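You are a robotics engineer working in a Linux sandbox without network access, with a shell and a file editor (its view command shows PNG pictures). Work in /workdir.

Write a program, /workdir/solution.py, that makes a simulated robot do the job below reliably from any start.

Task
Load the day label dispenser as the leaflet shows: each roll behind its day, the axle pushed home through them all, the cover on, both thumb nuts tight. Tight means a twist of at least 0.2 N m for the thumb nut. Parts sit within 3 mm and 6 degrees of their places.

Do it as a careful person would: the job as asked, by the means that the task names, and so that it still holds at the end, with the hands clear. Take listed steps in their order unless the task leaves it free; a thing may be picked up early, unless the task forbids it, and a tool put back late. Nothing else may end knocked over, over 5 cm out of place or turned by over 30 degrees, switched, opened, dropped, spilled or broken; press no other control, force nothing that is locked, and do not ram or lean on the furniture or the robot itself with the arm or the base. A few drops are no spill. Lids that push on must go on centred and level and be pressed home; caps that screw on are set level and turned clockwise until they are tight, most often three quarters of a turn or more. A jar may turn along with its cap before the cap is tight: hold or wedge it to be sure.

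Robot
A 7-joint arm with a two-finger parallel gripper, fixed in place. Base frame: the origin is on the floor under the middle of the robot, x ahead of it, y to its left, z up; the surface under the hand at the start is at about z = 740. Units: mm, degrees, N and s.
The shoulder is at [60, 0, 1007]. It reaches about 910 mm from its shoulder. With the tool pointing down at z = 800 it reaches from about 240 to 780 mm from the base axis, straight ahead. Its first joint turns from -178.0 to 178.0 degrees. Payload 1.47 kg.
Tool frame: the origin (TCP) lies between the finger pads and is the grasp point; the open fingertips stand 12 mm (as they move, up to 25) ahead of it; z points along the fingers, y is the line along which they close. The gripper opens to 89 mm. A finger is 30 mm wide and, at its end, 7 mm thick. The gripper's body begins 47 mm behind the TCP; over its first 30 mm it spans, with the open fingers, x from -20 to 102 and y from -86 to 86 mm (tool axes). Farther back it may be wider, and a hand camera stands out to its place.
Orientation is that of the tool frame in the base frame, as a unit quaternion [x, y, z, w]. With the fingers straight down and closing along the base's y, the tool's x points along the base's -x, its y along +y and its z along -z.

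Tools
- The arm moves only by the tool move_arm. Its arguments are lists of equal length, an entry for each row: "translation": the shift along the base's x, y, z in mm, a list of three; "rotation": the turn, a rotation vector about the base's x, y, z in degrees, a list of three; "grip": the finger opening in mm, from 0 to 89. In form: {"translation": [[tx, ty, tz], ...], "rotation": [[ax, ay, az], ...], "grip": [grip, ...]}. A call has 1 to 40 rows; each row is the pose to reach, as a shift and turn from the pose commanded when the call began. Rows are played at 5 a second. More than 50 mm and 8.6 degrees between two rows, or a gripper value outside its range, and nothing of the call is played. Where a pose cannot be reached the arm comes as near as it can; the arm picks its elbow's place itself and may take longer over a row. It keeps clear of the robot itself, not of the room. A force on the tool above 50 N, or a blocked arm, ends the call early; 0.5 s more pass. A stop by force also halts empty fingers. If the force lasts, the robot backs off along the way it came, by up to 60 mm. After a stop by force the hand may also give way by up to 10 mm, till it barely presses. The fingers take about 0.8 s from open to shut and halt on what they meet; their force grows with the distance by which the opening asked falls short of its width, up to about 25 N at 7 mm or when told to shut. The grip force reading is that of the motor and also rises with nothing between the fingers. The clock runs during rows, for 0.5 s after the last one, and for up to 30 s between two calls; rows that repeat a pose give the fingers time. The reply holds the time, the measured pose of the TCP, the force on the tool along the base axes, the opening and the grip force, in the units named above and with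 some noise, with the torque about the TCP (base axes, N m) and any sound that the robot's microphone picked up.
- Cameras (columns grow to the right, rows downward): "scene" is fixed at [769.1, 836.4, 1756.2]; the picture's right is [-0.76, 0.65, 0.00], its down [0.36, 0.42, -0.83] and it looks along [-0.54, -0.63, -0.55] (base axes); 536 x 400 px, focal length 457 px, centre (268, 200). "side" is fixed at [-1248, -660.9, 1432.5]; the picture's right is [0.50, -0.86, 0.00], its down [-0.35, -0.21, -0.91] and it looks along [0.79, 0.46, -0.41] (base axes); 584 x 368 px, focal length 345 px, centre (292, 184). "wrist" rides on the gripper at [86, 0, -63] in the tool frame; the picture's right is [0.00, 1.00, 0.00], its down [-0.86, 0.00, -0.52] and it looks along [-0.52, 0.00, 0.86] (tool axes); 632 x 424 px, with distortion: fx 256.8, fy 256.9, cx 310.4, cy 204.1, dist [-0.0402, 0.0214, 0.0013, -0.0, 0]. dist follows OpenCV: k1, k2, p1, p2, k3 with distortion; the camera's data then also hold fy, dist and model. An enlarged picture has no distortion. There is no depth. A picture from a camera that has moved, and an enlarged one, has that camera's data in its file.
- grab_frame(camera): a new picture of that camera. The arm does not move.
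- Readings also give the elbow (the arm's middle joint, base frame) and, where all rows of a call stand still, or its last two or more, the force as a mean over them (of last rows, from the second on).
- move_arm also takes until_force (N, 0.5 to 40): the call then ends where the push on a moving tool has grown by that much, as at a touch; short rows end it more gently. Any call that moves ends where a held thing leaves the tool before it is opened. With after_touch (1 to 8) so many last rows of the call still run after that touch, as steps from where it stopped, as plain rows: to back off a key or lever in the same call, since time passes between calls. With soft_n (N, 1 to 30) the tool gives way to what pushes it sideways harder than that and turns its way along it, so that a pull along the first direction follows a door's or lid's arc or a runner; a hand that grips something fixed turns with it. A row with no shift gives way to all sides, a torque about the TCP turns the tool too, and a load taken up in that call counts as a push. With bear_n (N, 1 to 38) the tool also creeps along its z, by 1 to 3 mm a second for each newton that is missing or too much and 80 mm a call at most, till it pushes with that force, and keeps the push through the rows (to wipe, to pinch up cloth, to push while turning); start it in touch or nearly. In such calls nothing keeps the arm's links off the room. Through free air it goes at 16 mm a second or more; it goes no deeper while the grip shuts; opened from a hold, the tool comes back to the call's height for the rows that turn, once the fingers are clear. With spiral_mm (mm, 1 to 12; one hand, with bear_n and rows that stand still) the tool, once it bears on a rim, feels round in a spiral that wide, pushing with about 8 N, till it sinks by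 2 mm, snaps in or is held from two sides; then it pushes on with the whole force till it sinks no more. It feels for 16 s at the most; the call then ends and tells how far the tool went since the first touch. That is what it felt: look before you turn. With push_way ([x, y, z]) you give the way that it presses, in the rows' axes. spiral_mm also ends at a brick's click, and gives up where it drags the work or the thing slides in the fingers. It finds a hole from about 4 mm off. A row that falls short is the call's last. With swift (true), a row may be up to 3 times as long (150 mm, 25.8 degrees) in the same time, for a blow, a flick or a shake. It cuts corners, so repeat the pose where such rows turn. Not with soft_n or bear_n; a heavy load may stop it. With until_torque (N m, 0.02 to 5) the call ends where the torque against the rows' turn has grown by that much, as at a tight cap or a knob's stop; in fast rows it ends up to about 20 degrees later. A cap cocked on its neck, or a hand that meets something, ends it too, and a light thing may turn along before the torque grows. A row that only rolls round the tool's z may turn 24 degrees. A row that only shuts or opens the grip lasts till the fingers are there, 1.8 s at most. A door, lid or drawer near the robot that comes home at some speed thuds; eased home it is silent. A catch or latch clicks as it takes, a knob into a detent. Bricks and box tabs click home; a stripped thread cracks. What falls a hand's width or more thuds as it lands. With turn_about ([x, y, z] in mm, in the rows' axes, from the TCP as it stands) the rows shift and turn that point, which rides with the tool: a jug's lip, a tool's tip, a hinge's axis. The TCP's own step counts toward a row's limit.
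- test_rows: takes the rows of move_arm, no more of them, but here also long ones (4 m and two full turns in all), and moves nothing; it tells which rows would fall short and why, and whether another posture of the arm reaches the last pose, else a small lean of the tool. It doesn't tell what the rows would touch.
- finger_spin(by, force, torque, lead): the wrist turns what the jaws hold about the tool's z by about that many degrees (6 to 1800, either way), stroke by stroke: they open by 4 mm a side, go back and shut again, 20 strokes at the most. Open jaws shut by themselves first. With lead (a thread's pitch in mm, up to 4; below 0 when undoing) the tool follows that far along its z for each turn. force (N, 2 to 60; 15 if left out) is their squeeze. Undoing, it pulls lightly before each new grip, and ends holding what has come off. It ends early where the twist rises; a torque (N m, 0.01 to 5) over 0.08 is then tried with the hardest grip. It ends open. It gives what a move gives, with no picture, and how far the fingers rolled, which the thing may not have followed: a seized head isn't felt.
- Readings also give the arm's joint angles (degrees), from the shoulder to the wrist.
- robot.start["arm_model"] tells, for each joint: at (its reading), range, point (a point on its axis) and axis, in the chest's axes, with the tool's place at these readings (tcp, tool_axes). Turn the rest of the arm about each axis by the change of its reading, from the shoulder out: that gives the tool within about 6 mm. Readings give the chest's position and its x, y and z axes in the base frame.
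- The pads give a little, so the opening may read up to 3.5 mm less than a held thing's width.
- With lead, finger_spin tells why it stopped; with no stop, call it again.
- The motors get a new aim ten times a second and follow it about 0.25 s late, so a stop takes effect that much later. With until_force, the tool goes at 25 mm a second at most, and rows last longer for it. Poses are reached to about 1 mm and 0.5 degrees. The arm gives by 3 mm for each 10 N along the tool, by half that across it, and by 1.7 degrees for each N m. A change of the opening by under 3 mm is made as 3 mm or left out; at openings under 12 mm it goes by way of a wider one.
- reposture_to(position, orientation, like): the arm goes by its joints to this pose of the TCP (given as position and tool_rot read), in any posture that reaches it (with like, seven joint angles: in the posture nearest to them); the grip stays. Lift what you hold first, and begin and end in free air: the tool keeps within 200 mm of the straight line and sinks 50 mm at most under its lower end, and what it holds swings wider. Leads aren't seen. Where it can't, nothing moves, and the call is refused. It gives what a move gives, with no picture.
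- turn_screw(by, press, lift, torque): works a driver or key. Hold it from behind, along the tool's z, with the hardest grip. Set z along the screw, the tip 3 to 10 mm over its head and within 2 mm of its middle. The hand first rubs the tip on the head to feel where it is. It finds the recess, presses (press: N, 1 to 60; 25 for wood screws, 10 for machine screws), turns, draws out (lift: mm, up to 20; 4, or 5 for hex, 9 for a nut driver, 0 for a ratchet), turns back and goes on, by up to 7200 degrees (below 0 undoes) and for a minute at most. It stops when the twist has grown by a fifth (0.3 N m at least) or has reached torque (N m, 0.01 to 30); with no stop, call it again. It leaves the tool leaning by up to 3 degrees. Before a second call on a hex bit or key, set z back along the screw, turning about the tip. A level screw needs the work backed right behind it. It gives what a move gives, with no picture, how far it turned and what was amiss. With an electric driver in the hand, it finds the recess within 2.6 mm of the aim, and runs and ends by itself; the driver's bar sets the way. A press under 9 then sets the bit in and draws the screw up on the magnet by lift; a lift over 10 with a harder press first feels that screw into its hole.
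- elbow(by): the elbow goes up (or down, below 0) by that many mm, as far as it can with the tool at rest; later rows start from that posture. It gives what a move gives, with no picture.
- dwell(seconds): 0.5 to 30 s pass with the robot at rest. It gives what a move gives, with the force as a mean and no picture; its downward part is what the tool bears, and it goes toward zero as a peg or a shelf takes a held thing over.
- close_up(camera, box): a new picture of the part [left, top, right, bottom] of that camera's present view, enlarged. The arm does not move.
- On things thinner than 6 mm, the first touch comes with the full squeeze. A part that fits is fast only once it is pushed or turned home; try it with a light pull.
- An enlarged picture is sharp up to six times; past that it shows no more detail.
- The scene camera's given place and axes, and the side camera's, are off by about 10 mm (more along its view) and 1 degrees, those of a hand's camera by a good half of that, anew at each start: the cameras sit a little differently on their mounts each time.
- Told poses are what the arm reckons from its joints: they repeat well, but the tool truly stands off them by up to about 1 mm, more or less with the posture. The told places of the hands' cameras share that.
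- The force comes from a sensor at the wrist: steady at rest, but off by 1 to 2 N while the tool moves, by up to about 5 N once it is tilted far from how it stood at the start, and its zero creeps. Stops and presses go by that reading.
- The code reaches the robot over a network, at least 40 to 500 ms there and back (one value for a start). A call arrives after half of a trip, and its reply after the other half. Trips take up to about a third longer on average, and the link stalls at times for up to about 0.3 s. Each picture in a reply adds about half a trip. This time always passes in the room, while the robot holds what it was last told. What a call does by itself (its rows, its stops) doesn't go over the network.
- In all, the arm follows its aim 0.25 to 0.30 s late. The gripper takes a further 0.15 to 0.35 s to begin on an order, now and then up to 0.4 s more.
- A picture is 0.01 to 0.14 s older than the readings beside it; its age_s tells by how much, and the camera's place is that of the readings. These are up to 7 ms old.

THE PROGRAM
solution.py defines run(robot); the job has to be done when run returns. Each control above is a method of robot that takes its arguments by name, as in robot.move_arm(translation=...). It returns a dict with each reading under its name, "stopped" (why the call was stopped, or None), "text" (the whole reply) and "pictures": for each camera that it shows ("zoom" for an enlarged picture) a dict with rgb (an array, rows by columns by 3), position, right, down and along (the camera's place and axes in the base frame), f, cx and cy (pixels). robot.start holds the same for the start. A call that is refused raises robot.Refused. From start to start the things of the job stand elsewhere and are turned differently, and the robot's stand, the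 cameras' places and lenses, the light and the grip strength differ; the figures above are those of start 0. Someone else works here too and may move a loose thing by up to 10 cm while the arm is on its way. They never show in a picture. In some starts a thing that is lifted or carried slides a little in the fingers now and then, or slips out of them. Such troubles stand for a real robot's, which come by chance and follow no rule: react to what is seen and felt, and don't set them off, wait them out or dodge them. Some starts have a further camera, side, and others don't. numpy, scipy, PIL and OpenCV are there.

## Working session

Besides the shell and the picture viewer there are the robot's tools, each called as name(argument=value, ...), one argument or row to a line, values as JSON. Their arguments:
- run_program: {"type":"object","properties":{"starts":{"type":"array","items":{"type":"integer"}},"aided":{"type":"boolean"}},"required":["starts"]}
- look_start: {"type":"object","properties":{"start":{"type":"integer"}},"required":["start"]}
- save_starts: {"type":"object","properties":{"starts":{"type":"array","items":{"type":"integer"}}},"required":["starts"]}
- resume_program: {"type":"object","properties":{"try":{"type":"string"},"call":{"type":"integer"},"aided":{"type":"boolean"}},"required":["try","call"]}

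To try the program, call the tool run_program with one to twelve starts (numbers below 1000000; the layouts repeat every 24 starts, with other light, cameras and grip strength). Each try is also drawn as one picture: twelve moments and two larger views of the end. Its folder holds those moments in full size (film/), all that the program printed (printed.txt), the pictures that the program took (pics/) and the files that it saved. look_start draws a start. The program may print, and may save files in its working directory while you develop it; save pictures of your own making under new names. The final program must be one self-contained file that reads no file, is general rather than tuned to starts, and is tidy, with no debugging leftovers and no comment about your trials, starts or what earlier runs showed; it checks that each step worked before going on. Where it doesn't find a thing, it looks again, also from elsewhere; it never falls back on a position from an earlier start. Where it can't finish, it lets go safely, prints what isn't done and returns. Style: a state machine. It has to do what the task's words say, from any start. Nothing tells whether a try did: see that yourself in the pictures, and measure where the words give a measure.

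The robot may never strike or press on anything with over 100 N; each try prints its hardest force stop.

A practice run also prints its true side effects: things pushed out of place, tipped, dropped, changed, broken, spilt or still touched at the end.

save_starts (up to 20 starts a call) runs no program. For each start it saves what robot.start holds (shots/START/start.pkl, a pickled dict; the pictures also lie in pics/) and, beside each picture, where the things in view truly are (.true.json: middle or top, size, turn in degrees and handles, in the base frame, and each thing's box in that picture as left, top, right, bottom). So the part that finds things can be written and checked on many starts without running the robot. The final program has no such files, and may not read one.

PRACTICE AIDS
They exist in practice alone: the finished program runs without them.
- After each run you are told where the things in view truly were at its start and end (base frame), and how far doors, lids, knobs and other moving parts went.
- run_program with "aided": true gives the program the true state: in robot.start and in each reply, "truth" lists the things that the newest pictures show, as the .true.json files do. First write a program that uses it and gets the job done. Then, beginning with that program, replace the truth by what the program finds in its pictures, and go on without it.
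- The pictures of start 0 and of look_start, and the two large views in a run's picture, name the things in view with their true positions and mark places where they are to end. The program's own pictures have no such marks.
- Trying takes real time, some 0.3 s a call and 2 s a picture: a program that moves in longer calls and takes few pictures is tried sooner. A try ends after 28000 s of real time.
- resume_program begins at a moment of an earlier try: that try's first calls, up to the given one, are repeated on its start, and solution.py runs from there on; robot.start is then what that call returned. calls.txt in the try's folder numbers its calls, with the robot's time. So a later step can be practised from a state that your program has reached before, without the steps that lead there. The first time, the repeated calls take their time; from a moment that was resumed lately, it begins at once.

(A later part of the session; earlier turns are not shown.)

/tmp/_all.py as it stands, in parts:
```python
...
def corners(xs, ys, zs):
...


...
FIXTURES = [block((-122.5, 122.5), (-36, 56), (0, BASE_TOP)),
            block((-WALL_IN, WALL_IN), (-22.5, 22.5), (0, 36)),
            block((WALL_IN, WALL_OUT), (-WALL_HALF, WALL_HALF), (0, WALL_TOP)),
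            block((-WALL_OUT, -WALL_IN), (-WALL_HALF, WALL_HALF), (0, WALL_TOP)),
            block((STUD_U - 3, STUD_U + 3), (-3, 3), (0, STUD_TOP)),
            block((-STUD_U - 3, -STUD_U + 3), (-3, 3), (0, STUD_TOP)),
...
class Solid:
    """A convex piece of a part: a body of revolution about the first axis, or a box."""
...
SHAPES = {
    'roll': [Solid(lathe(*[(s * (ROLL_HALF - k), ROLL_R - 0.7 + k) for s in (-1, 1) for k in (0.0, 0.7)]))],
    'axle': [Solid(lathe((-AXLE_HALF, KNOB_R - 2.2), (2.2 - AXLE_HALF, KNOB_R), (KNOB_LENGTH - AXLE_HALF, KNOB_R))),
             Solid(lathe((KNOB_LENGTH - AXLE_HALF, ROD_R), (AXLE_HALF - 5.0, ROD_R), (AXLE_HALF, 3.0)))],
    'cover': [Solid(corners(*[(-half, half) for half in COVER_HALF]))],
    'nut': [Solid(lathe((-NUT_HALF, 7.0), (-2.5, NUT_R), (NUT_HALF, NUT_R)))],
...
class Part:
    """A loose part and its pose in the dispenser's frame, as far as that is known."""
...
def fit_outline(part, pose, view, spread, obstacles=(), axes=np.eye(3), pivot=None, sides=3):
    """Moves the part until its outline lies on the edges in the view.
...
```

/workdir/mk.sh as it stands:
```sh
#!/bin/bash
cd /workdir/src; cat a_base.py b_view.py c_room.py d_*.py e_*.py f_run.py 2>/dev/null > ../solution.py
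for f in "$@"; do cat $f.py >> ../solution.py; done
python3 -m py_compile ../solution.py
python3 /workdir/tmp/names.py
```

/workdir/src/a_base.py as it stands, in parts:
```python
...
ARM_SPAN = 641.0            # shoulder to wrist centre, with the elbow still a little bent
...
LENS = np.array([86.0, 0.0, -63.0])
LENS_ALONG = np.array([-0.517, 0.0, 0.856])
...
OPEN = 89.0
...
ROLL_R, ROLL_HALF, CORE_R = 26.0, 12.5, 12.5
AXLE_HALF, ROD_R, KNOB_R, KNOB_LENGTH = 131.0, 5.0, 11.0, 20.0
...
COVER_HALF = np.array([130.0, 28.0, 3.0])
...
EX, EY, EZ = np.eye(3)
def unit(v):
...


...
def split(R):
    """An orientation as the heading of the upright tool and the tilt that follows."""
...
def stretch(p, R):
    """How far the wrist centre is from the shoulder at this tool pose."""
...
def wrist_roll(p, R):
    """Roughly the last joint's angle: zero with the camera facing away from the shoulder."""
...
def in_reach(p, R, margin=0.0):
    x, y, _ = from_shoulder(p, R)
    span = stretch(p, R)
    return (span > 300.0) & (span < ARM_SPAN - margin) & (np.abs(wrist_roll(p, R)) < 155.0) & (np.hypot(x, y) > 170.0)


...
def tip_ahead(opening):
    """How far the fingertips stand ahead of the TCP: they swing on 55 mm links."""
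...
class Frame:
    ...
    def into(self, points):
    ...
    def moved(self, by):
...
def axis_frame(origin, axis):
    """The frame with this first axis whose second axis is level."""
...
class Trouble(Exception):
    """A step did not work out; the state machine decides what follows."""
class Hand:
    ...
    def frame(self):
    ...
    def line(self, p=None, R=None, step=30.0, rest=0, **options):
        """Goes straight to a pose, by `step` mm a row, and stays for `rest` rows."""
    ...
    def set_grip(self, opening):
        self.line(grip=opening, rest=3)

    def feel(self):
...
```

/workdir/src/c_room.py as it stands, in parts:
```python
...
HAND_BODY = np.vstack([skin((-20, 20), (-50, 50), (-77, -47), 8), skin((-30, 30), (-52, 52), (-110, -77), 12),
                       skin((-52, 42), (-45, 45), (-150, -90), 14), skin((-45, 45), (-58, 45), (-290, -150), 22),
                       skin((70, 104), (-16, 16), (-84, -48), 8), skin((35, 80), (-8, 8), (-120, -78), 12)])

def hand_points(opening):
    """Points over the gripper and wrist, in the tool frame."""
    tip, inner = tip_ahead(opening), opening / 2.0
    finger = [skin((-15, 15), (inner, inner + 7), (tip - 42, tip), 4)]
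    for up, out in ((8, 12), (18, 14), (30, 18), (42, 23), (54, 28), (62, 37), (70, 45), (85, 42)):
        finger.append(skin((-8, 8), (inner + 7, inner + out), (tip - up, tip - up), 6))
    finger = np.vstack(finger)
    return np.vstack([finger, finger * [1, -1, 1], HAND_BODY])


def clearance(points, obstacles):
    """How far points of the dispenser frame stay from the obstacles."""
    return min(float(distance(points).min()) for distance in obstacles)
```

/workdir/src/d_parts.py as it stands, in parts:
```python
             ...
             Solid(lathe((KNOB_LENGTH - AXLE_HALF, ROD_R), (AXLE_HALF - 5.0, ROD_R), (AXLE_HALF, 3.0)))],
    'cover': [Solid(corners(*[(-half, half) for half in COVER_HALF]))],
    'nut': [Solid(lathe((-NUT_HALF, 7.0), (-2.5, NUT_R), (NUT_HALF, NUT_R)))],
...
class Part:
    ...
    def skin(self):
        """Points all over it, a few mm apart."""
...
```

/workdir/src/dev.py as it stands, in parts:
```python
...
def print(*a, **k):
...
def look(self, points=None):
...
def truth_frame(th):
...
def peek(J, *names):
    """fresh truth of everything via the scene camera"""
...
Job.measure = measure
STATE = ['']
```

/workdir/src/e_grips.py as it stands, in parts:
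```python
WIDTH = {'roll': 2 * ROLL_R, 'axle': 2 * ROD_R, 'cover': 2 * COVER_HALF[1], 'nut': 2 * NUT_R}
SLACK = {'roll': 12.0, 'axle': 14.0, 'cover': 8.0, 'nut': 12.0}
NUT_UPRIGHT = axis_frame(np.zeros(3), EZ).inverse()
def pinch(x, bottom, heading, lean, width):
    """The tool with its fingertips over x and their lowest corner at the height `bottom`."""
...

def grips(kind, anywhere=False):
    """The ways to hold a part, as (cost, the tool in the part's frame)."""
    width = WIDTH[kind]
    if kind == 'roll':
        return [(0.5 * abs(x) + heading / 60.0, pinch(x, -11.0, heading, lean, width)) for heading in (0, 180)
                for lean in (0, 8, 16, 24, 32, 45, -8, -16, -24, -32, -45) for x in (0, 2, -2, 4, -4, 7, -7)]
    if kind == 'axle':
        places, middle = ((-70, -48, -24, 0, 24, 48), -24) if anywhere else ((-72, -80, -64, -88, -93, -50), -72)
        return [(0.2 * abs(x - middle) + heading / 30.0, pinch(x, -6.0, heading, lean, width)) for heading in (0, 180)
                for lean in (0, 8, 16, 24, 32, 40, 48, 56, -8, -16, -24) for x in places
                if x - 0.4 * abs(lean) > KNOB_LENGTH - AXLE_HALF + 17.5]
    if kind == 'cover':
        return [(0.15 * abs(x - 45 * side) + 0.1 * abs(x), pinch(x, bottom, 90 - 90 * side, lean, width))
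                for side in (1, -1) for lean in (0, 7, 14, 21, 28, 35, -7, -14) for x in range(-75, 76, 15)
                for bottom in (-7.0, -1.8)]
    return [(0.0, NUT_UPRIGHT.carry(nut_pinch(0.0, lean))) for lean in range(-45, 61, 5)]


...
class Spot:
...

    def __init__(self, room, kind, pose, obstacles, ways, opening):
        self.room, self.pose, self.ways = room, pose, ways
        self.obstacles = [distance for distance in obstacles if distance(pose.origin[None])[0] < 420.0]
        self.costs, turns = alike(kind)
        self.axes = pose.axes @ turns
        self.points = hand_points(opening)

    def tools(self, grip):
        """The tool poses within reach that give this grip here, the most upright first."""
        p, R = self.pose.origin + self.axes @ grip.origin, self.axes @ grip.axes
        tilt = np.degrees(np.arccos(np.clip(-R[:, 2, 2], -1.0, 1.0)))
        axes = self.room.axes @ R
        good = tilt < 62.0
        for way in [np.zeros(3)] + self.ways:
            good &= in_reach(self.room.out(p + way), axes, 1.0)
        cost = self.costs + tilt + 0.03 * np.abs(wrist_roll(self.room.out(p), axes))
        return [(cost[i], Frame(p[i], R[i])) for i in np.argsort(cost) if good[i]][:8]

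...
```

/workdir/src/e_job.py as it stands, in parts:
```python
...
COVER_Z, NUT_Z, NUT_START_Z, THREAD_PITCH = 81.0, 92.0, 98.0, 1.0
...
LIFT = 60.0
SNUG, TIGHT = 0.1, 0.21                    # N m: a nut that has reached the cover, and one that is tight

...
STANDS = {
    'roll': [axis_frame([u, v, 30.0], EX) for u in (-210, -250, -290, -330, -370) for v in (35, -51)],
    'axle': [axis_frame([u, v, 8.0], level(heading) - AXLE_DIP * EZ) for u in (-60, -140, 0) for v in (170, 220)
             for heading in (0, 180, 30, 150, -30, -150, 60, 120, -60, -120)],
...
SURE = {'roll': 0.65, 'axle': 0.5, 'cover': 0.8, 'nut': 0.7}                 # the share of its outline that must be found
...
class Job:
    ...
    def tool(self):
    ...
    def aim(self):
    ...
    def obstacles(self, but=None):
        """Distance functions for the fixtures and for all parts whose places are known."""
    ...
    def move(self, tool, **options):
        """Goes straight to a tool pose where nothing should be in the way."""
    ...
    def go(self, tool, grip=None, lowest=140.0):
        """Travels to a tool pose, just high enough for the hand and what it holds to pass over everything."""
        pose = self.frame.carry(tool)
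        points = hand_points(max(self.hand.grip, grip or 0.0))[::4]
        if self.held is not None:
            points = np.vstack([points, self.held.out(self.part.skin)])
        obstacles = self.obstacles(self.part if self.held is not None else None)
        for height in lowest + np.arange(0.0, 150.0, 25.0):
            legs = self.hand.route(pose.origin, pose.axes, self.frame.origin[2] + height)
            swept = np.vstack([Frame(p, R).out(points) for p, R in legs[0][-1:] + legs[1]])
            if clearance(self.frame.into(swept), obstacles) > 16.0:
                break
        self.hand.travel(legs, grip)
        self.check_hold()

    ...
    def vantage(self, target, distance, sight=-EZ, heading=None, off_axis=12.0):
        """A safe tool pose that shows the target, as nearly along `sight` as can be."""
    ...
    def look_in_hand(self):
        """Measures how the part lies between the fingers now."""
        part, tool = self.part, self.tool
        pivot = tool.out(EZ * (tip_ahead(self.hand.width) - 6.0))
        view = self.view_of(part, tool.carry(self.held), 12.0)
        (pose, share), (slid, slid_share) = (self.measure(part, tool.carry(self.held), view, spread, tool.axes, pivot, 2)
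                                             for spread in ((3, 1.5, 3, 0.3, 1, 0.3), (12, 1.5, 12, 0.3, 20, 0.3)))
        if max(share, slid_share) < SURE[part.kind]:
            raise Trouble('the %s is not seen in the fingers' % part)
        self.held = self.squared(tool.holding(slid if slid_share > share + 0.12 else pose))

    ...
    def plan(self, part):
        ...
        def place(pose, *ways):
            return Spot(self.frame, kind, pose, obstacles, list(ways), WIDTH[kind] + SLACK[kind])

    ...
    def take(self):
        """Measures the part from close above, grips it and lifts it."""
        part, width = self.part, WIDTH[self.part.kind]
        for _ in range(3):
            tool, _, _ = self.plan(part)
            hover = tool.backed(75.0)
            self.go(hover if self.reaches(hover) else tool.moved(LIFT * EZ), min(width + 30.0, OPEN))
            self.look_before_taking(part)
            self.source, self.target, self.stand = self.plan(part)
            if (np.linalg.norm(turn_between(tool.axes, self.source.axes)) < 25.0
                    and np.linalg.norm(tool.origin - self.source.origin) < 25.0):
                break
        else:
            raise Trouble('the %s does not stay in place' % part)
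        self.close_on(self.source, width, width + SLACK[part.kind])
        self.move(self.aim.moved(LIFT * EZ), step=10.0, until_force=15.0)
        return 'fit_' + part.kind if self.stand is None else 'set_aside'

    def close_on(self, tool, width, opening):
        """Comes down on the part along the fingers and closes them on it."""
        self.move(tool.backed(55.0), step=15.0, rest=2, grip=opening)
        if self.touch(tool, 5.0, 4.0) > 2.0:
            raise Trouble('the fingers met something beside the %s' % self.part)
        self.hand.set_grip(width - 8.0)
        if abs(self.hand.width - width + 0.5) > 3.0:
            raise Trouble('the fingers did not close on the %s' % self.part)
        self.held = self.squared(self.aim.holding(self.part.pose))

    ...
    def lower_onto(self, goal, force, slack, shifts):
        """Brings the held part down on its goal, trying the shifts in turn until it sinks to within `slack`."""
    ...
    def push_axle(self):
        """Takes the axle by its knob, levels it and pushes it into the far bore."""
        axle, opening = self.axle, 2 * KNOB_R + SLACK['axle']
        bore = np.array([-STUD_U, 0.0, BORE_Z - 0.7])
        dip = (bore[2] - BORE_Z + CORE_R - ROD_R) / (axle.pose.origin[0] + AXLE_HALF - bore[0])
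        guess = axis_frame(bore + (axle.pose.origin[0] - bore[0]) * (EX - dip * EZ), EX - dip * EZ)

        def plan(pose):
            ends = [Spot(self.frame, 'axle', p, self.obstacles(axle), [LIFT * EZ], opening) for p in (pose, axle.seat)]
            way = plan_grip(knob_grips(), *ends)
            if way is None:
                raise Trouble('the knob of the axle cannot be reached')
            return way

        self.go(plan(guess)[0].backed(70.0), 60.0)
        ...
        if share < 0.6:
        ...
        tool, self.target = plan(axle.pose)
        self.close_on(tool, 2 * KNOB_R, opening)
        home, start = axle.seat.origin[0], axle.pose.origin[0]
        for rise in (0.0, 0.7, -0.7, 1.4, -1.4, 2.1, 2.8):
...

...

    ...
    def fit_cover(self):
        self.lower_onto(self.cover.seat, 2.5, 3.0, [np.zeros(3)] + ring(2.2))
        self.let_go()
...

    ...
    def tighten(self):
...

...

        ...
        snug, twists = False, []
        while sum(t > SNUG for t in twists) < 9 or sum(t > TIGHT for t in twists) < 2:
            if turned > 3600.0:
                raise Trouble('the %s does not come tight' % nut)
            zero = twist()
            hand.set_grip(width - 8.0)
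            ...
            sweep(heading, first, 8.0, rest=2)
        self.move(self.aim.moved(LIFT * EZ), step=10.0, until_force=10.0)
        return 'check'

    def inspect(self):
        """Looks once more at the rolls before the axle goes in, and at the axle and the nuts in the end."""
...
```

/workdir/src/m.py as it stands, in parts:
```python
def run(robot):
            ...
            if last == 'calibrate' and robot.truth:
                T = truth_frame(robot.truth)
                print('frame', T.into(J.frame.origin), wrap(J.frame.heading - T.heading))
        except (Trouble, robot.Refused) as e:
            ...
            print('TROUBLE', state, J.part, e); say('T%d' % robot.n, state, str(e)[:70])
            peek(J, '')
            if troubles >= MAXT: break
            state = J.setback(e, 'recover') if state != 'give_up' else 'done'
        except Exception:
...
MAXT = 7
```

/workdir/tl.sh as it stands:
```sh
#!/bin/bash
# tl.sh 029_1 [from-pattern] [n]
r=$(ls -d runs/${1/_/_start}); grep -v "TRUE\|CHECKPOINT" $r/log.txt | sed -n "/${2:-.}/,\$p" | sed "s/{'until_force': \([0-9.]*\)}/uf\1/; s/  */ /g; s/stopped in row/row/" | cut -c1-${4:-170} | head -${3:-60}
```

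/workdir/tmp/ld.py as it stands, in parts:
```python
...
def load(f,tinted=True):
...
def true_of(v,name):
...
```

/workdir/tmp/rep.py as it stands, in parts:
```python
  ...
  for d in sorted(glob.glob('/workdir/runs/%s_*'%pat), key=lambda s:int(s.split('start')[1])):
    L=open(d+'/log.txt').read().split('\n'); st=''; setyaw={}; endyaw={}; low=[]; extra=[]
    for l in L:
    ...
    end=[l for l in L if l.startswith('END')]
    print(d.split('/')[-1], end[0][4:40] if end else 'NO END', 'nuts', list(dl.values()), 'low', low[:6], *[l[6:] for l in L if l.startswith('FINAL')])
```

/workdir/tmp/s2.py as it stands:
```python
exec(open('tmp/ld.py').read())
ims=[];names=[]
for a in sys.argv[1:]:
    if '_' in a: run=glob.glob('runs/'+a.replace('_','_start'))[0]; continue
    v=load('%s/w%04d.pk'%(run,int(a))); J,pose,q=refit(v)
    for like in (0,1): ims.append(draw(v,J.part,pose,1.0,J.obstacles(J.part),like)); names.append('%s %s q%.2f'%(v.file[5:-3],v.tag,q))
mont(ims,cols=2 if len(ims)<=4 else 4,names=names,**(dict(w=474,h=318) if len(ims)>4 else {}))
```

resume_program(
  try="033_start2",
  call=295,
  aided=true,
)

```text
start 2: the program ran to its end; ended at 892 s after 101 calls; force stops 0; side effects: none; picture: runs/034_start2/film.png
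truly, at the start (base frame, mm): blue label roll middle [161.0, -646.0, 770.0], turned -45.0 degrees; yellow label roll middle [281.0, -647.0, 770.0], turned -45.0 degrees; red label roll middle [121.0, -685.0, 770.0], turned -45.0 degrees; brown label roll middle [240.0, -567.0, 770.0], turned -45.0 degrees; green label roll middle [202.0, -726.0, 770.0], turned -45.0 degrees; orange label roll middle [200.0, -606.0, 770.0], turned -45.0 degrees; black label roll middle [242.0, -687.0, 770.0], turned -45.0 degrees; axle rod middle [284.0, -297.0, 748.0], turned -42.0 degrees; clear cover middle [505.0, -515.0, 755.0], turned -137.0 degrees; thumb nut middle [174.0, -458.0, 748.0], turned -103.0 degrees; thumb nut middle [77.0, -444.0, 748.0], turned -147.0 degrees; day label leaflet middle [484.0, -761.0, 873.0], turned -137.0 degrees
truly, at the end (base frame, mm): blue label roll middle [474.0, -380.0, 786.0], turned -45.0 degrees; yellow label roll middle [452.0, -401.0, 786.0], turned -46.0 degrees; red label roll middle [431.0, -424.0, 786.0], turned -45.0 degrees; brown label roll middle [408.0, -445.0, 786.0], turned -45.0 degrees; green label roll middle [388.0, -469.0, 786.0], turned 135.0 degrees; orange label roll middle [366.0, -490.0, 786.0], turned -44.0 degrees; black label roll middle [343.0, -511.0, 786.0], turned -45.0 degrees; axle rod middle [400.0, -455.0, 785.0], turned -135.0 degrees; clear cover middle [410.0, -445.0, 821.0], turned -135.0 degrees; thumb nut middle [493.0, -363.0, 832.0], turned -105.0 degrees; thumb nut middle [77.0, -444.0, 748.0], turned -147.0 degrees; spacer sleeve middle [700.0, -219.0, 752.0], turned -135.0 degrees; bearing ring middle [629.0, -148.0, 745.0], turned -135.0 degrees; spindle nut middle [771.0, -290.0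, 749.0], turned -135.0 degrees; day label leaflet middle [484.0, -761.0, 873.0], turned -137.0 degrees
resume from /workdir/runs/033_start0/c0240.ck 8.988000000000023
```

```bash
cd /workdir && grep -v "^   \[" runs/034_start2/log.txt | cut -c1-200 | head -40
```

```text
start nut -112 M 0.0 w 38.4 gf 0.1 None
grip 19 nut -112 M -0.01 w 26.9 gf 19.9 None
70 nut -124 M 0.18 w 26.9 gf 17.8 None
140 nut -125 M 0.01 w 26.4 gf 16.8 None
grip 0 nut -125 M 0.03 w 26.4 gf 26.8 None
70 nut -135 M 0.41 w 26.4 gf 27.1 None
140 nut -136 M 0.29 w 26.9 gf 27.2 None
pace 8 nut -138 M 0.22 w 26.9 gf 27.2 None
pace 22 nut -141 M 0.28 w 26.9 gf 27.0 None
pace 1 nut -142 M 0.21 w 26.4 gf 26.8 None
pace 1 nut -144 M 0.37 w 26.4 gf 27.1 None
steps nut -148 M 0.15 w 26.9 gf 27.0 None
regrip nut -148 M 0.26 w 26.9 gf 27.3 None
regrip nut -148 M 0.21 w 26.9 gf 26.9 None
regrip nut -148 M 0.14 w 26.9 gf 27.5 None
regrip nut -148 M 0.28 w 25.9 gf 27.1 None
regrip nut -149 M 0.31 w 26.4 gf 27.0 None
regrip nut -149 M 0.1 w 26.9 gf 26.8 None
spin nut -150 M -0.01 w 40.8 gf 0.1 None
```

```bash
cd /workdir && grep -h "MEASURE.*cover" runs/033_start{0,2,6}/log.txt | cut -c3-175; python3 tmp/s2.py 033_6 339 >/dev/null; ./tl.sh 033_6 "STATE take cover" 22 170 | grep -v MEASURE
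```

```text
MEASURE w0033 cover q 0.56 [  -9.8 -103.    15.1] moved [ 7.3 -1.   0.1] [ 0.2 -3.6  1. ] h 1.0 z 3.6 err [-8.8 -2.  -0.9] true yaw 180.0 tilt 0
MEASURE w0039 cover q 1.00 [   0.  -103.1   14.8] moved [ 0.8 -0.7 -0.2] [ 0.4 -0.   0. ] h 0.0 z 0.0 err [ 1.  -2.1 -1.3] true yaw 180.0 tilt 0
MEASURE w0200 cover q 1.00 [  -0.2 -101.8   14. ] moved [-0.2  1.4 -0.8] [-0.1 -0.1 -0.1] h -0.0 z 0.1 err [ 0.7 -0.7 -2.1] true yaw 180.0 tilt 0
MEASURE w0206 cover q 0.95 [  0.7  -0.2 106.5] moved [ 0.5 -1.   0.1] [-0.   0.1  0.1] h 0.3 z 0.0 err [ 0.2 -1.  -2.5] true yaw 180.0 tilt 0
MEASURE w0206 cover q 0.95 [  0.7  -0.2 106.5] moved [ 0.5 -1.   0.2] [-0.   0.1  0.1] h 0.3 z -0.0 err [ 0.2 -1.  -2.5] true yaw 180.0 tilt 0
MEASURE w0214 cover q 0.84 [-1.9 -0.9 81. ] moved [-1.9 -0.9 -0. ] [-0.   0.1  0.1] h 0.1 z -0.1 err [-1.  -1.6 -1. ] true yaw 180.0 tilt 0
MEASURE w0033 cover q 0.39 [ -28.9 -117.8   14.7] moved [ 0.3 -0.7 -0.3] [ 0.2  1.3 -0.5] h -2.5 z -1.3 err [-48.   -2.4  -0.9] true yaw 178.5 tilt 0
MEASURE w0042 cover q 0.98 [  14.8 -117.8   14.7] moved [ 0.5 -1.4 -0.3] [ 0.4  0.3 -0.2] h -2.2 z -0.3 err [-4.3 -2.3 -0.9] true yaw 178.5 tilt 0
MEASURE w0218 cover q 0.99 [  20.5 -116.8   13. ] moved [ 5.7  1.  -1.7] [-0.  -0.4 -0. ] h -2.2 z 0.1 err [ 1.4 -1.3 -2.7] true yaw 178.5 tilt 0
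MEASURE w0225 cover q 0.94 [ -0.2  -0.6 106.5] moved [-0.2 -0.4 -0.4] [-0.   0.6  0. ] h 0.1 z -0.8 err [ 0.8 -1.7 -2.2] true yaw -179.5 tilt 1
MEASURE w0225 cover q 0.98 [ -0.3  -0.8 106.1] moved [-0.3 -0.5 -0.8] [-0.  1. -0.] h -0.0 z -1.2 err [ 0.7 -1.8 -2.5] true yaw -179.5 tilt 1
MEASURE w0230 cover q 0.65 [  1.3   1.3 106.2] moved [ 1.2  0.6 -0.9] [0.  0.4 0.1] h 0.3 z -0.4 err [ 1.6 -0.5  0.6] true yaw -179.5 tilt 3
MEASURE w0230 cover q 0.87 [  0.9  -0.1 103.1] moved [ 0.9 -0.8 -4. ] [-0.   2.9 -0.2] h 0.1 z -2.9 err [ 1.2 -1.9 -2.5] true yaw -179.5 tilt 3
MEASURE w0237 cover q 0.92 [ 0.3 -0.4 80.9] moved [ 0.3 -0.4 -0.1] [-0.   0.1 -0.2] h -0.2 z -0.1 err [-0.1 -1.5 -0.8] true yaw -179.5 tilt 0
MEASURE w0032 cover q 0.99 [ -18.3 -104.5   14.3] moved [ 1.2 -1.3 -0.7] [ 0.2 -0.1 -0.8] h -0.8 z 0.1 err [ 1.  -1.3 -0.5] true yaw 179.1 tilt 0
MEASURE w0328 cover q 1.00 [ -20.2 -103.5   13.1] moved [-1.9  1.  -1.2] [0.  0.3 0.1] h -0.6 z -0.2 err [-0.9 -0.3 -1.7] true yaw 179.1 tilt 0
MEASURE w0334 cover q 0.77 [ -1.5  -0.1 107.7] moved [-1.  -0.2  0.8] [-0.   0.5  0. ] h -0.2 z -0.2 err [-0.8 -0.9 -1.1] true yaw -179.9 tilt 0
MEASURE w0334 cover q 0.81 [ -4.5  -0.1 107.3] moved [-4.  -0.2  0.3] [-0.   0.1  0.1] h -0.1 z 0.1 err [-3.8 -0.9 -1.5] true yaw -179.9 tilt 0
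MEASURE w0339 cover q 0.79 [ -0.2   0.4 107. ] moved [-0.2  0.  -0.1] [-0.  -0.   0.1] h -0.1 z 0.1 err [-1.6 -0.5 -0.8] true yaw -179.9 tilt 1
MEASURE w0339 cover q 0.80 [ -2.6   0.4 106.8] moved [-2.6  0.  -0.3] [-0.  -0.4  0.1] h -0.2 z 0.5 err [-4.  -0.5 -1.1] true yaw -179.9 tilt 1
MEASURE w0351 cover q 0.99 [ -20.3 -103.4   13. ] moved [-0.3 -0.4 -1.3] [-0.   0.1  0.2] h -0.5 z -0.1 err [-1.  -0.2 -1.9] true yaw -179.9 tilt 0
MEASURE w0357 cover q 0.78 [ -0.6  -0.1 107. ] moved [-0.7 -0.3  0.3] [-0.   0.3  0.1] h -0.1 z -0.2 err [-0.9 -1.  -0.8] true yaw -179.9 tilt 1
MEASURE w0357 cover q 0.81 [ -0.1  -0.1 107.6] moved [-0.3 -0.3  0.9] [-0.   1.6  0. ] h -0.2 z -1.5 err [-0.5 -1.  -0.2] true yaw -179.9 tilt 1
MEASURE w0362 cover q 0.85 [ -0.1   0.3 106.6] moved [-0.5 -0.3 -0.2] [-0.   0.4  0.1] h -0.0 z -0.3 err [-1.5 -0.6 -1.2] true yaw -179.9 tilt 0
MEASURE w0362 cover q 0.88 [ -3.3   0.3 106.9] moved [-3.6 -0.2  0.1] [-0.   1.2  0.1] h -0.0 z -1.2 err [-4.7 -0.5 -0.9] true yaw -179.9 tilt 0
MEASURE w0367 cover q 0.90 [  2.5  -0.3 106.6] moved [ 0.  -0.4 -0.1] [-0.   0.2  0. ] h -0.1 z 0.1 err [-1.9 -1.1 -1.3] true yaw -179.9 tilt 0
MEASURE w0367 cover q 0.92 [  4.4  -0.3 106.7] moved [ 1.9 -0.4 -0. ] [-0.   0.5  0.1] h -0.0 z -0.2 err [-0.  -1.2 -1.2] true yaw -179.9 tilt 0
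MEASURE w0372 cover q 0.93 [  1.    1.4 106.5] moved [-0.2 -0.4  0. ] [-0.   0.2  0. ] h -0.0 z -0.0 err [-1.4 -0.5 -1.3] true yaw -179.9 tilt 0
MEASURE w0372 cover q 0.86 [ -3.6   1.5 107.4] moved [-4.8 -0.3  0.9] [-0.   1.2  0. ] h -0.1 z -1.0 err [-6.  -0.4 -0.4] true yaw -179.9 tilt 0
MEASURE w0377 cover q 0.91 [ -0.7   1.1 106.1] moved [ 0.1 -0.4 -0.5] [-0.  0.  0.] h -0.0 z -0.1 err [-2.1 -0.8 -0.8] true yaw -179.9 tilt 0
MEASURE w0377 cover q 0.94 [  0.6   1.1 106.2] moved [ 1.5 -0.4 -0.4] [-0.   0.3  0.1] h -0.0 z -0.3 err [-0.7 -0.8 -0.7] true yaw -179.9 tilt 0
MEASURE w0384 cover q 0.86 [-0.9 -0.8 80.8] moved [-0.9 -0.8 -0.2] [-0.   0.2 -0.1] h -0.1 z -0.2 err [ 0.7 -1.7 -0. ] true yaw -179.9 tilt 0
STATE take cover t=792
 [327 t=795.0] 11 p=[ -48.2 -104.3 103.6] F=[-0.4 -0.2 -0.3] M=[ 0.04 -0.12 -0.01] w=85.7 gf=0.1 
 [329 t=797.5] 4 p=[ -50.3 -103.2 82.8] F=[-0.6 -0.2 -0. ] M=[ 0. -0.1 -0.01] w=63.6 gf=0.0 
 [330 t=801.2] 14 uf5.0 p=[ -49.8 -102.7 27.5] F=[-0.7 -0.2 0.2] M=[ 0.04 -0.13 -0.02] w=63.6 gf=0.1 
 [331 t=803.3] 4 p=[ -49.8 -102.8 27.8] F=[-0.6 -0.2 0.3] M=[ 0.01 -0.13 -0.03] w=55.9 gf=21.5 
 [332 t=806.6] 6 uf15.0 p=[ -50.3 -103. 87.8] F=[-0.5 -0.3 -1. ] M=[ 0.05 -0.06 -0.02] w=55.9 gf=21.9 
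STATE fit_cover cover t=807
 [333 t=809.1] 8 p=[-30.5 0.2 121.5] F=[-0.4 -0.4 -1.2] M=[ 0.04 -0.07 -0.02] w=55.9 gf=21.8 
 [335 t=811.1] 2 p=[-29.1 0.5 120.7] F=[-0.6 -0.3 -1. ] M=[ 0.02 -0.08 -0.02] w=55.9 gf=21.7 
 [336 t=813.3] 9 uf2.5 p=[-29.7 0.1 108.9] F=[-0.5 -0.2 -1.1] M=[ 0.02 -0.06 -0.02] w=55.9 gf=21.6 row 7: TOUCH 
 [337 t=814.6] 10 uf2.5 p=[-29.6 0.4 108.8] F=[-3.6 -0.3 -0.3] M=[ 0.01 -0.03 -0.01] w=55.9 gf=22.2 row 2: TOUCH 
 [338 t=816.0] 3 p=[-29.1 0.5 120.7] F=[-0.5 -0.1 -1.1] M=[ 0. -0.07 -0.01] w=55.9 gf=21.2 
TROUBLE fit_cover cover the cover is not seen in the fingers
Setback: the cover is not seen in the fingers.
STATE recover cover t=816
 [341 t=818.9] 3 p=[-29.1 0.5 120.5] F=[-0.5 -0.1 -1. ] M=[-0.01 -0.08 -0.01] w=55.9 gf=21.6 
 [342 t=822.1] 8 uf10.0 p=[-29.4 0.3 180.7] F=[-0.5 -0.2 -1.2] M=[ 0.03 -0.07 -0.02] w=55.9 gf=21.6 
```

View /workdir/tmp/a.png

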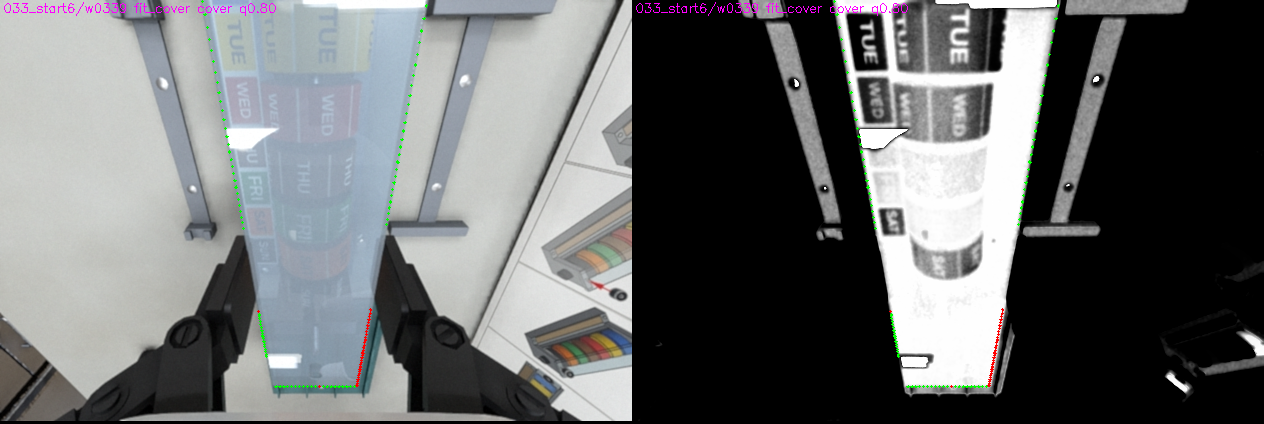

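```bash
cd /workdir && cat tmp/ld.py | head -50; cat tmp/s.py | head -40
```

```text
import sys,pickle,json,glob,time,os
os.chdir('/workdir')
_src=''.join(open(f).read() for f in ['src/a_base.py','src/b_view.py','src/c_room.py']+sorted(glob.glob('src/d_*.py'))+sorted(glob.glob('src/e_*.py')))
open('/tmp/_all.py','w').write(_src)
exec(compile(_src,'/tmp/_all.py','exec'))
np.set_printoptions(precision=2,suppress=True,linewidth=170)
_tints={}
def tint_of(run):
    if run not in _tints:
        _tints[run]=None
        fs=[f for f in sorted(glob.glob(run+'/w*.pk')) if pickle.load(open(f,'rb'))['tag'] in ('survey',)]
        if not fs: fs=[f for f in sorted(glob.glob(run+'/w*.pk')) if pickle.load(open(f,'rb'))['tag'] in ('locate',)][-1:]
        if not fs: fs=[f for f in sorted(glob.glob('runs/009_start1/w*.pk')) if pickle.load(open(f,'rb'))['tag'] in ('locate',)][-1:]
        _tints[run]=load(fs[0],False).white
    return _tints[run]
def unflat(o):
    if isinstance(o, tuple) and len(o) == 3 and isinstance(o[0], str) and o[0] == 'F': return Frame(o[1], o[2])
    if isinstance(o, tuple) and len(o) == 2 and isinstance(o[0], str) and o[0] == 'P':
        p = Part.__new__(Part); p.__dict__.update(unflat(o[1])); return p
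    if isinstance(o, dict): return {k: unflat(v) for k, v in o.items()}
    if isinstance(o, list): return [unflat(v) for v in o]
    return o
def load(f,tinted=True):
    d=pickle.load(open(f,'rb'))
    rgb=cv2.imdecode(d['png'],1)[...,::-1].copy()
    o,A=d['told']
    D=Frame(*d['frame']) if d['frame'] else None
    within=WORLD if (D is None or d.get('inD') or d['tag'] in ('locate','calib')) else D
    tint=d['tint'] if 'tint' in d else tint_of(os.path.dirname(f)) if tinted else None
    v=View(dict(rgb=rgb,f=d['f'],cx=d['centre'][0]+.5,cy=d['centre'][1]+.5,position=o,right=A[:,0],down=A[:,1],along=A[:,2]),Frame(*d['tool']),d['opening'],Frame(*d['mount']),within,tint)
    v.tag=d['tag']; v.truth=d['truth']; v.D=D; v.file=f; v.mount=Frame(*d['mount']); v.extra=unflat(d.get('extra')); v.parts=unflat(d.get('parts'))
    return v
def true_of(v,name):
    return [(v.D.into(t['centre']),wrap(t['yaw']-v.D.heading),t['tilt']) for t in v.truth or [] if name in t['name']]
def views(run,tag=None):
    out=[]
    for f in sorted(glob.glob(run+'/w*.pk')):
        if tag is None or pickle.load(open(f,'rb'))['tag'].startswith(tag): out.append(load(f))
    return out
def mont(ims,cols=3,out='tmp/a.png',w=632,h=424,names=None):
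    L=[]
    for i,im in enumerate(ims):
        if hasattr(im,'rgb'): nm=im.file[5:].replace('.pk','')+' '+im.tag; im=im.rgb
        else: nm=names[i] if names else ''
        if im.dtype!=np.uint8: im=(np.clip(np.nan_to_num(im.astype(float)),0,1)*255).astype(np.uint8)
        if im.ndim==2: im=np.dstack([im]*3)
        im=np.ascontiguousarray(im[...,::-1]); c=np.zeros((h,w,3),np.uint8); s=min(w/im.shape[1],h/im.shape[0])
        if abs(s-1)>0.01: im=cv2.resize(im,None,fx=s,fy=s,interpolation=cv2.INTER_AREA if s<1 else cv2.INTER_CUBIC)
        im=im[:h,:w]; c[:im.shape[0],:im.shape[1]]=im
        cv2.putText(c,nm,(3,12),0,0.42,(255,0,255),1); L.append(c)
exec(open('tmp/ld.py').read())
like='-l' in sys.argv; A=[a for a in sys.argv[1:] if a!='-l']; fs=[]
for a in A:
    if '_' in a: run=glob.glob('runs/'+a.replace('_','_start'))[0]
    else: fs.append('%s/w%04d.pk'%(run,int(a)))
show(fs,like=like)
```

```bash
cd /workdir && sed -n 50,90p tmp/ld.py; cat > tmp/t11.py <<'EOF'
exec(open('tmp/ld.py').read())
V=[]
for run in ['runs/029_start1','runs/033_start0','runs/033_start2','runs/033_start6']+glob.glob('runs/025_*'):
    for f in sorted(glob.glob(run+'/w*.pk')):
        t=pickle.load(open(f,'rb'))['tag']
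        if t.endswith(' cover') and not t.startswith('survey'): V.append(load(f))
for top,shr in ((3,0),(1.5,0),(0,0),(3,0.4),(1.5,0.2)):
    SHAPES['cover']=[Solid(corners((-130+shr,130-shr),(-28+shr,28-shr),(-3,top)))]
    out=[]
    for v in V:
        e=v.extra; part=Part('cover','cover'); T=true_of(v,'cover')
        if not T: continue
        a=list(e['a']); k=e['k']
        if v.tag.startswith('fit'): a[0]=(3,1.5,3,0.3,1,0.3)
        if v.tag.startswith('check'): continue
        pose,q=fit_outline(part,e['guess'],v,a[0],FIXTURES,*a[1:],**k)
        z0=T[0][0][2]
        out.append((v.tag[:3],round(pose.origin[2]-z0,1),round(q,2)))
    for tag in sorted(set(o[0] for o in out)):
        print(top,shr,tag,[float(o[1]) for o in out if o[0]==tag],'q %.2f'%np.mean([o[2] for o in out if o[0]==tag]))
EOF
python3 tmp/t11.py
```

```text
        cv2.putText(c,nm,(3,12),0,0.42,(255,0,255),1); L.append(c)
    while len(L)%cols: L.append(np.zeros((h,w,3),np.uint8))
    cv2.imwrite(out,np.vstack([np.hstack(L[i:i+cols]) for i in range(0,len(L),cols)]))
def draw(v,part,pose,reach=1.0,obst=(),like=False):
    L=part.likeness(v)
    im=v.rgb.copy() if not like else np.dstack([(np.clip(L/max(1,np.percentile(L,99)),0,1)*255).astype(np.uint8)]*3).copy()
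    try: o=Outline(v,L,part,pose,max(reach,2/v.scale_at(pose.origin)),obst)
    except Trouble: return im
    for p,f in zip(o.pixels,o.fall):
        cv2.circle(im,tuple(np.round(p*8).astype(int)),9,(0,255,0) if f>0.08 else (255,0,0),-1,shift=3)
    return im
class FakeEye:
    def look(s,points=None): return s.v
def job_for(v):
    J=Job.__new__(Job); J.eye=FakeEye(); J.eye.v=v; J.parts=v.parts; J.axle,J.cover=J.parts[7:9]; J.frame=v.D
    J.part=[p for p in J.parts if p.name==v.extra['name'] and p.kind==v.extra['kind']][0] if v.extra else None
    return J
def refit(v):
    J=job_for(v); e=v.extra
    pose,q=J.measure(J.part,e['guess'],v,*e['a'],**e['k'])
    return J,pose,q
def show(files,cols=3,like=False):
    ims=[];names=[]
    for f in files:
        v=load(f); names.append(f[5:-3]+' '+v.tag)
        if v.extra:
            J,pose,q=refit(v); ims.append(draw(v,J.part,pose,1.0,J.obstacles(J.part),like)); names[-1]+=' q%.2f'%q
        else: ims.append(v.rgb)
    mont(ims,cols=min(cols,len(ims)),names=names)

def part_in(v,kind,name=None):
    return [p for p in v.parts if p.kind==kind and (name is None or p.name==name)][0]
def job0(v):
    J=Job.__new__(Job); J.parts=v.parts; J.axle,J.cover=J.parts[7:9]; J.frame=v.D; return JTraceback (most recent call last):
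  File "/workdir/tmp/t11.py", line 13, in <module>
    a=list(e['a']); k=e['k']
           ~^^^^^
TypeError: 'NoneType' object is not subscriptable
```

```bash
cd /workdir && sed -i "s/if not T: continue/if not T or not e: continue/" tmp/t11.py && python3 tmp/t11.py
```

```text
3 0 fit [-2.6, -2.3, -1.4, -2.5, -2.2, 0.6, -1.1, -0.8, -0.8, -1.2, -1.3, -1.3, -0.8] q 0.86
3 0 tak [-1.9, -2.1, -2.7, -1.7, -1.9] q 0.99
1.5 0 fit [-1.6, -1.2, -0.3, -1.2, -1.2, 1.4, 0.1, 0.4, 0.4, 0.0, 0.0, -0.0, 0.5] q 0.85
1.5 0 tak [-0.4, -0.6, -1.3, -0.3, -0.5] q 1.00
0 0 fit [-0.5, -0.1, 0.7, 0.0, -0.2, 1.8, 1.4, 1.7, 1.7, 1.3, 1.3, 1.2, 1.8] q 0.84
0 0 tak [1.0, 0.8, 0.2, 1.1, 0.9] q 1.00
3 0.4 fit [-1.9, -1.6, -0.8, -1.6, -1.5, 1.2, -0.4, -0.1, -0.1, -0.5, -0.5, -0.6, -0.1] q 0.83
3 0.4 tak [-0.7, -0.9, -1.4, 0.2, 0.2] q 0.99
1.5 0.2 fit [-1.2, -0.9, -0.1, -0.8, -0.8, 1.7, 0.5, 0.8, 0.8, 0.4, 0.4, 0.3, 0.9] q 0.84
1.5 0.2 tak [0.1, 0.0, -0.6, 0.7, 0.6] q 0.99
```

```bash
cd /workdir && cat > tmp/ed.py <<'EOF'
class F:
    def __init__(s,p): s.p='/workdir/src/'+p; s.s=open(s.p).read()
    def sub(s,a,b,cnt=1):
        assert s.s.count(a)>=1, a
        s.s=s.s.replace(a,b,cnt); s.save(); return s
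    def between(s,a,b,new):
        i=s.s.index(a); j=s.s.index(b,i) if b else len(s.s)
        s.s=s.s[:i]+new+s.s[j:]; s.save(); return s
    def save(s): open(s.p,'w').write(s.s)
EOF
python3 - <<'EOF'
exec(open('/workdir/tmp/ed.py').read())
F('d_parts.py').sub("'cover': [Solid(corners(*[(-half, half) for half in COVER_HALF]))],","'cover': [Solid(corners((-1, 1), (-1, 1), (-1, 0.5)) * COVER_HALF)],")
F('a_base.py').sub("(span > 300.0) & (span < ARM_SPAN - margin) & (np.abs(wrist_roll(p, R)) < 155.0) & (np.hypot(x, y) > 170.0)","(span > 190.0) & (span < ARM_SPAN - margin) & (np.abs(wrist_roll(p, R)) < 155.0) & (np.hypot(x, y) > 150.0)")
g=F('e_grips.py')
g.between("        return [(0.15 * abs(x - 45 * side)","    return [(0.0, NUT_UPRIGHT","""        ways = [(x * side, side, pinch(x * side, bottom, 90 - 90 * side, lean, width)) for side in (1, -1)
                for lean in (0, 7, 14, 21, 28, 35, -7, -14) for x in range(-75, 76, 15) for bottom in (-7.0, -1.8)]
        return [(0.25 * abs(x) + 60.0 * (not in_sight(tool, side * COVER_HALF * EX)), tool) for x, side, tool in ways]
""")
g.sub("def grips(kind,",'''def in_sight(tool, point):
    return unit(tool.into(point) - LENS) @ LENS_ALONG > np.cos(np.radians(36.0))


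def grips(kind,''')
g.sub("def __init__(self, room, kind, pose, obstacles, ways, opening):","def __init__(self, room, kind, pose, obstacles, ways, width):")
g.sub("self.points = hand_points(opening)","self.points = np.vstack([hand_points(width + SLACK[kind]), finger_points(width)])")
g.sub("cost = self.costs + tilt + 0.03 * np.abs(wrist_roll(self.room.out(p), axes))","cramped = np.maximum(300.0 - stretch(self.room.out(p), axes), 0.0)\n        cost = self.costs + tilt + 0.03 * np.abs(wrist_roll(self.room.out(p), axes)) + 0.05 * cramped")
c=F('c_room.py')
c.between("def hand_points(opening):","def clearance",'''def finger_points(opening):
    tip, inner = tip_ahead(opening), opening / 2.0
    finger = [skin((-15, 15), (inner, inner + 7), (tip - 42, tip), 4)]
    for up, out in ((8, 12), (18, 14), (30, 18), (42, 23), (54, 28), (62, 37), (70, 45), (85, 42)):
        finger.append(skin((-8, 8), (inner + 7, inner + out), (tip - up, tip - up), 6))
    finger = np.vstack(finger)
    return np.vstack([finger, finger * [1, -1, 1]])


def hand_points(opening):
    """Points over the gripper and wrist, in the tool frame."""
    return np.vstack([finger_points(opening), HAND_BODY])


''')
j=F('e_job.py')
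j.sub("list(ways), WIDTH[kind] + SLACK[kind])","list(ways), WIDTH[kind])")
j.sub("self.obstacles(axle), [LIFT * EZ], opening) for","self.obstacles(axle), [LIFT * EZ], 2 * KNOB_R) for")
j.sub("axle, opening = self.axle, 2 * KNOB_R + SLACK['axle']","axle = self.axle")
j.sub("self.close_on(tool, 2 * KNOB_R, opening)","self.close_on(tool, 2 * KNOB_R)")
j.sub("self.close_on(self.source, width, width + SLACK[part.kind])","self.close_on(self.source, width)")
j.sub("def close_on(self, tool, width, opening):","def close_on(self, tool, width):")
j.sub("step=15.0, rest=2, grip=opening)","step=15.0, rest=2, grip=width + SLACK[self.part.kind])")
j.sub("self.hand.set_grip(width - 8.0)","self.hand.set_grip(0.0)")
j.sub("            hand.set_grip(width - 8.0)","            hand.set_grip(0.0)")
j.sub("hand_points(max(self.hand.grip, grip or 0.0))","hand_points(max(self.hand.width, grip or 0.0))")
j.sub("if max(share, slid_share) < SURE[part.kind]:","if max(share, slid_share) < min(SURE[part.kind], 0.65):")
j.sub("self.lower_onto(self.cover.seat, 2.5,","self.lower_onto(self.cover.seat, 4.0,")
j.sub("""for u in (-210, -250, -290, -330, -370) for v in (35, -51)],""","""for u in (-210, -250, -290, -330, -370) for v in (35, -51)]
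    + [axis_frame([u, v, ROLL_R], EX) for u in (-140, -80, -200, -20) for v in (120, 170, 230)],""")
j.sub("""        while sum(t > SNUG for t in twists) < 9 or sum(t > TIGHT for t in twists) < 2:
            if turned > 3600.0:
                raise Trouble('the %s does not come tight' % nut)
""","""        while turned < 3600.0 and (len(twists) < 12 or sum(max(t - TIGHT, 0.0) for t in twists) < 0.5):
""")
j.sub("""        self.move(self.aim.moved(LIFT * EZ), step=10.0, until_force=10.0)
        return 'check'

    def inspect""","""        if sum(t > TIGHT for t in twists) < 3:
            raise Trouble('the %s does not come tight' % nut)
        self.move(self.aim.moved(LIFT * EZ), step=10.0, until_force=10.0)
        return 'check'

    def inspect""")
j.sub("SNUG, TIGHT = 0.1, 0.21  ","SNUG, TIGHT = 0.1, 0.2   ")
F('a_base.py').sub("""        self.line(grip=opening, rest=3)
""","""        self.line(grip=opening, rest=3)
""")
m=F('m.py')
m.sub("""    peek(J, '')
MAXT""","""    peek(J, '')
    final(J)
MAXT""")
m.sub("""                T = truth_frame(robot.truth)
""","""                T = truth_frame(robot.truth)
""")
F('dev.py').sub("STATE = ['']","""STATE = ['']
def final(J):
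    T = J.robot.truth
    if not all(p.done for p in J.parts) or 'clear cover' not in T: return
    J.go(J.vantage(np.array([-60.0, 0, 50]), 330.0, (0.2, 0.4, -1)), OPEN); J.eye.look(); T = J.robot.truth
    nuts = sorted((J.frame.into(t['centre']) for t in J.robot.fresh if 'thumb' in t['name']), key=lambda p: p[0])
    if len(nuts) < 2: print('FINAL nuts unseen'); return
    o = (nuts[0] + nuts[1]) / 2 - NUT_Z * EZ
    e = lambda k, p: J.frame.into(T[k]['centre']) - o - p.seat.origin
    rolls = np.array([e(p.name + ' label roll', p) for p in J.parts[:7]])
    print('FINAL rolls', np.abs(rolls).max(0).round(1), 'axle', e('axle rod', J.axle).round(1), 'cover', e('clear cover', J.cover).round(1))""")
r=open('/workdir/tmp/rep.py').read()
r=r.replace("        if m:\n","        if m and st.startswith('fit'): tries.setdefault(m.group(2),set()).add(m.group(1))\n        if m:\n").replace("extra=[]","tries={}").replace("'low', low[:6],","'low', low[:6], 'tries', {k.split()[0]:len(v) for k,v in tries.items() if len(v)>1},")
open('/workdir/tmp/rep.py','w').write(r)
EOF
./mk.sh dev m
```

```text
(no output)
```

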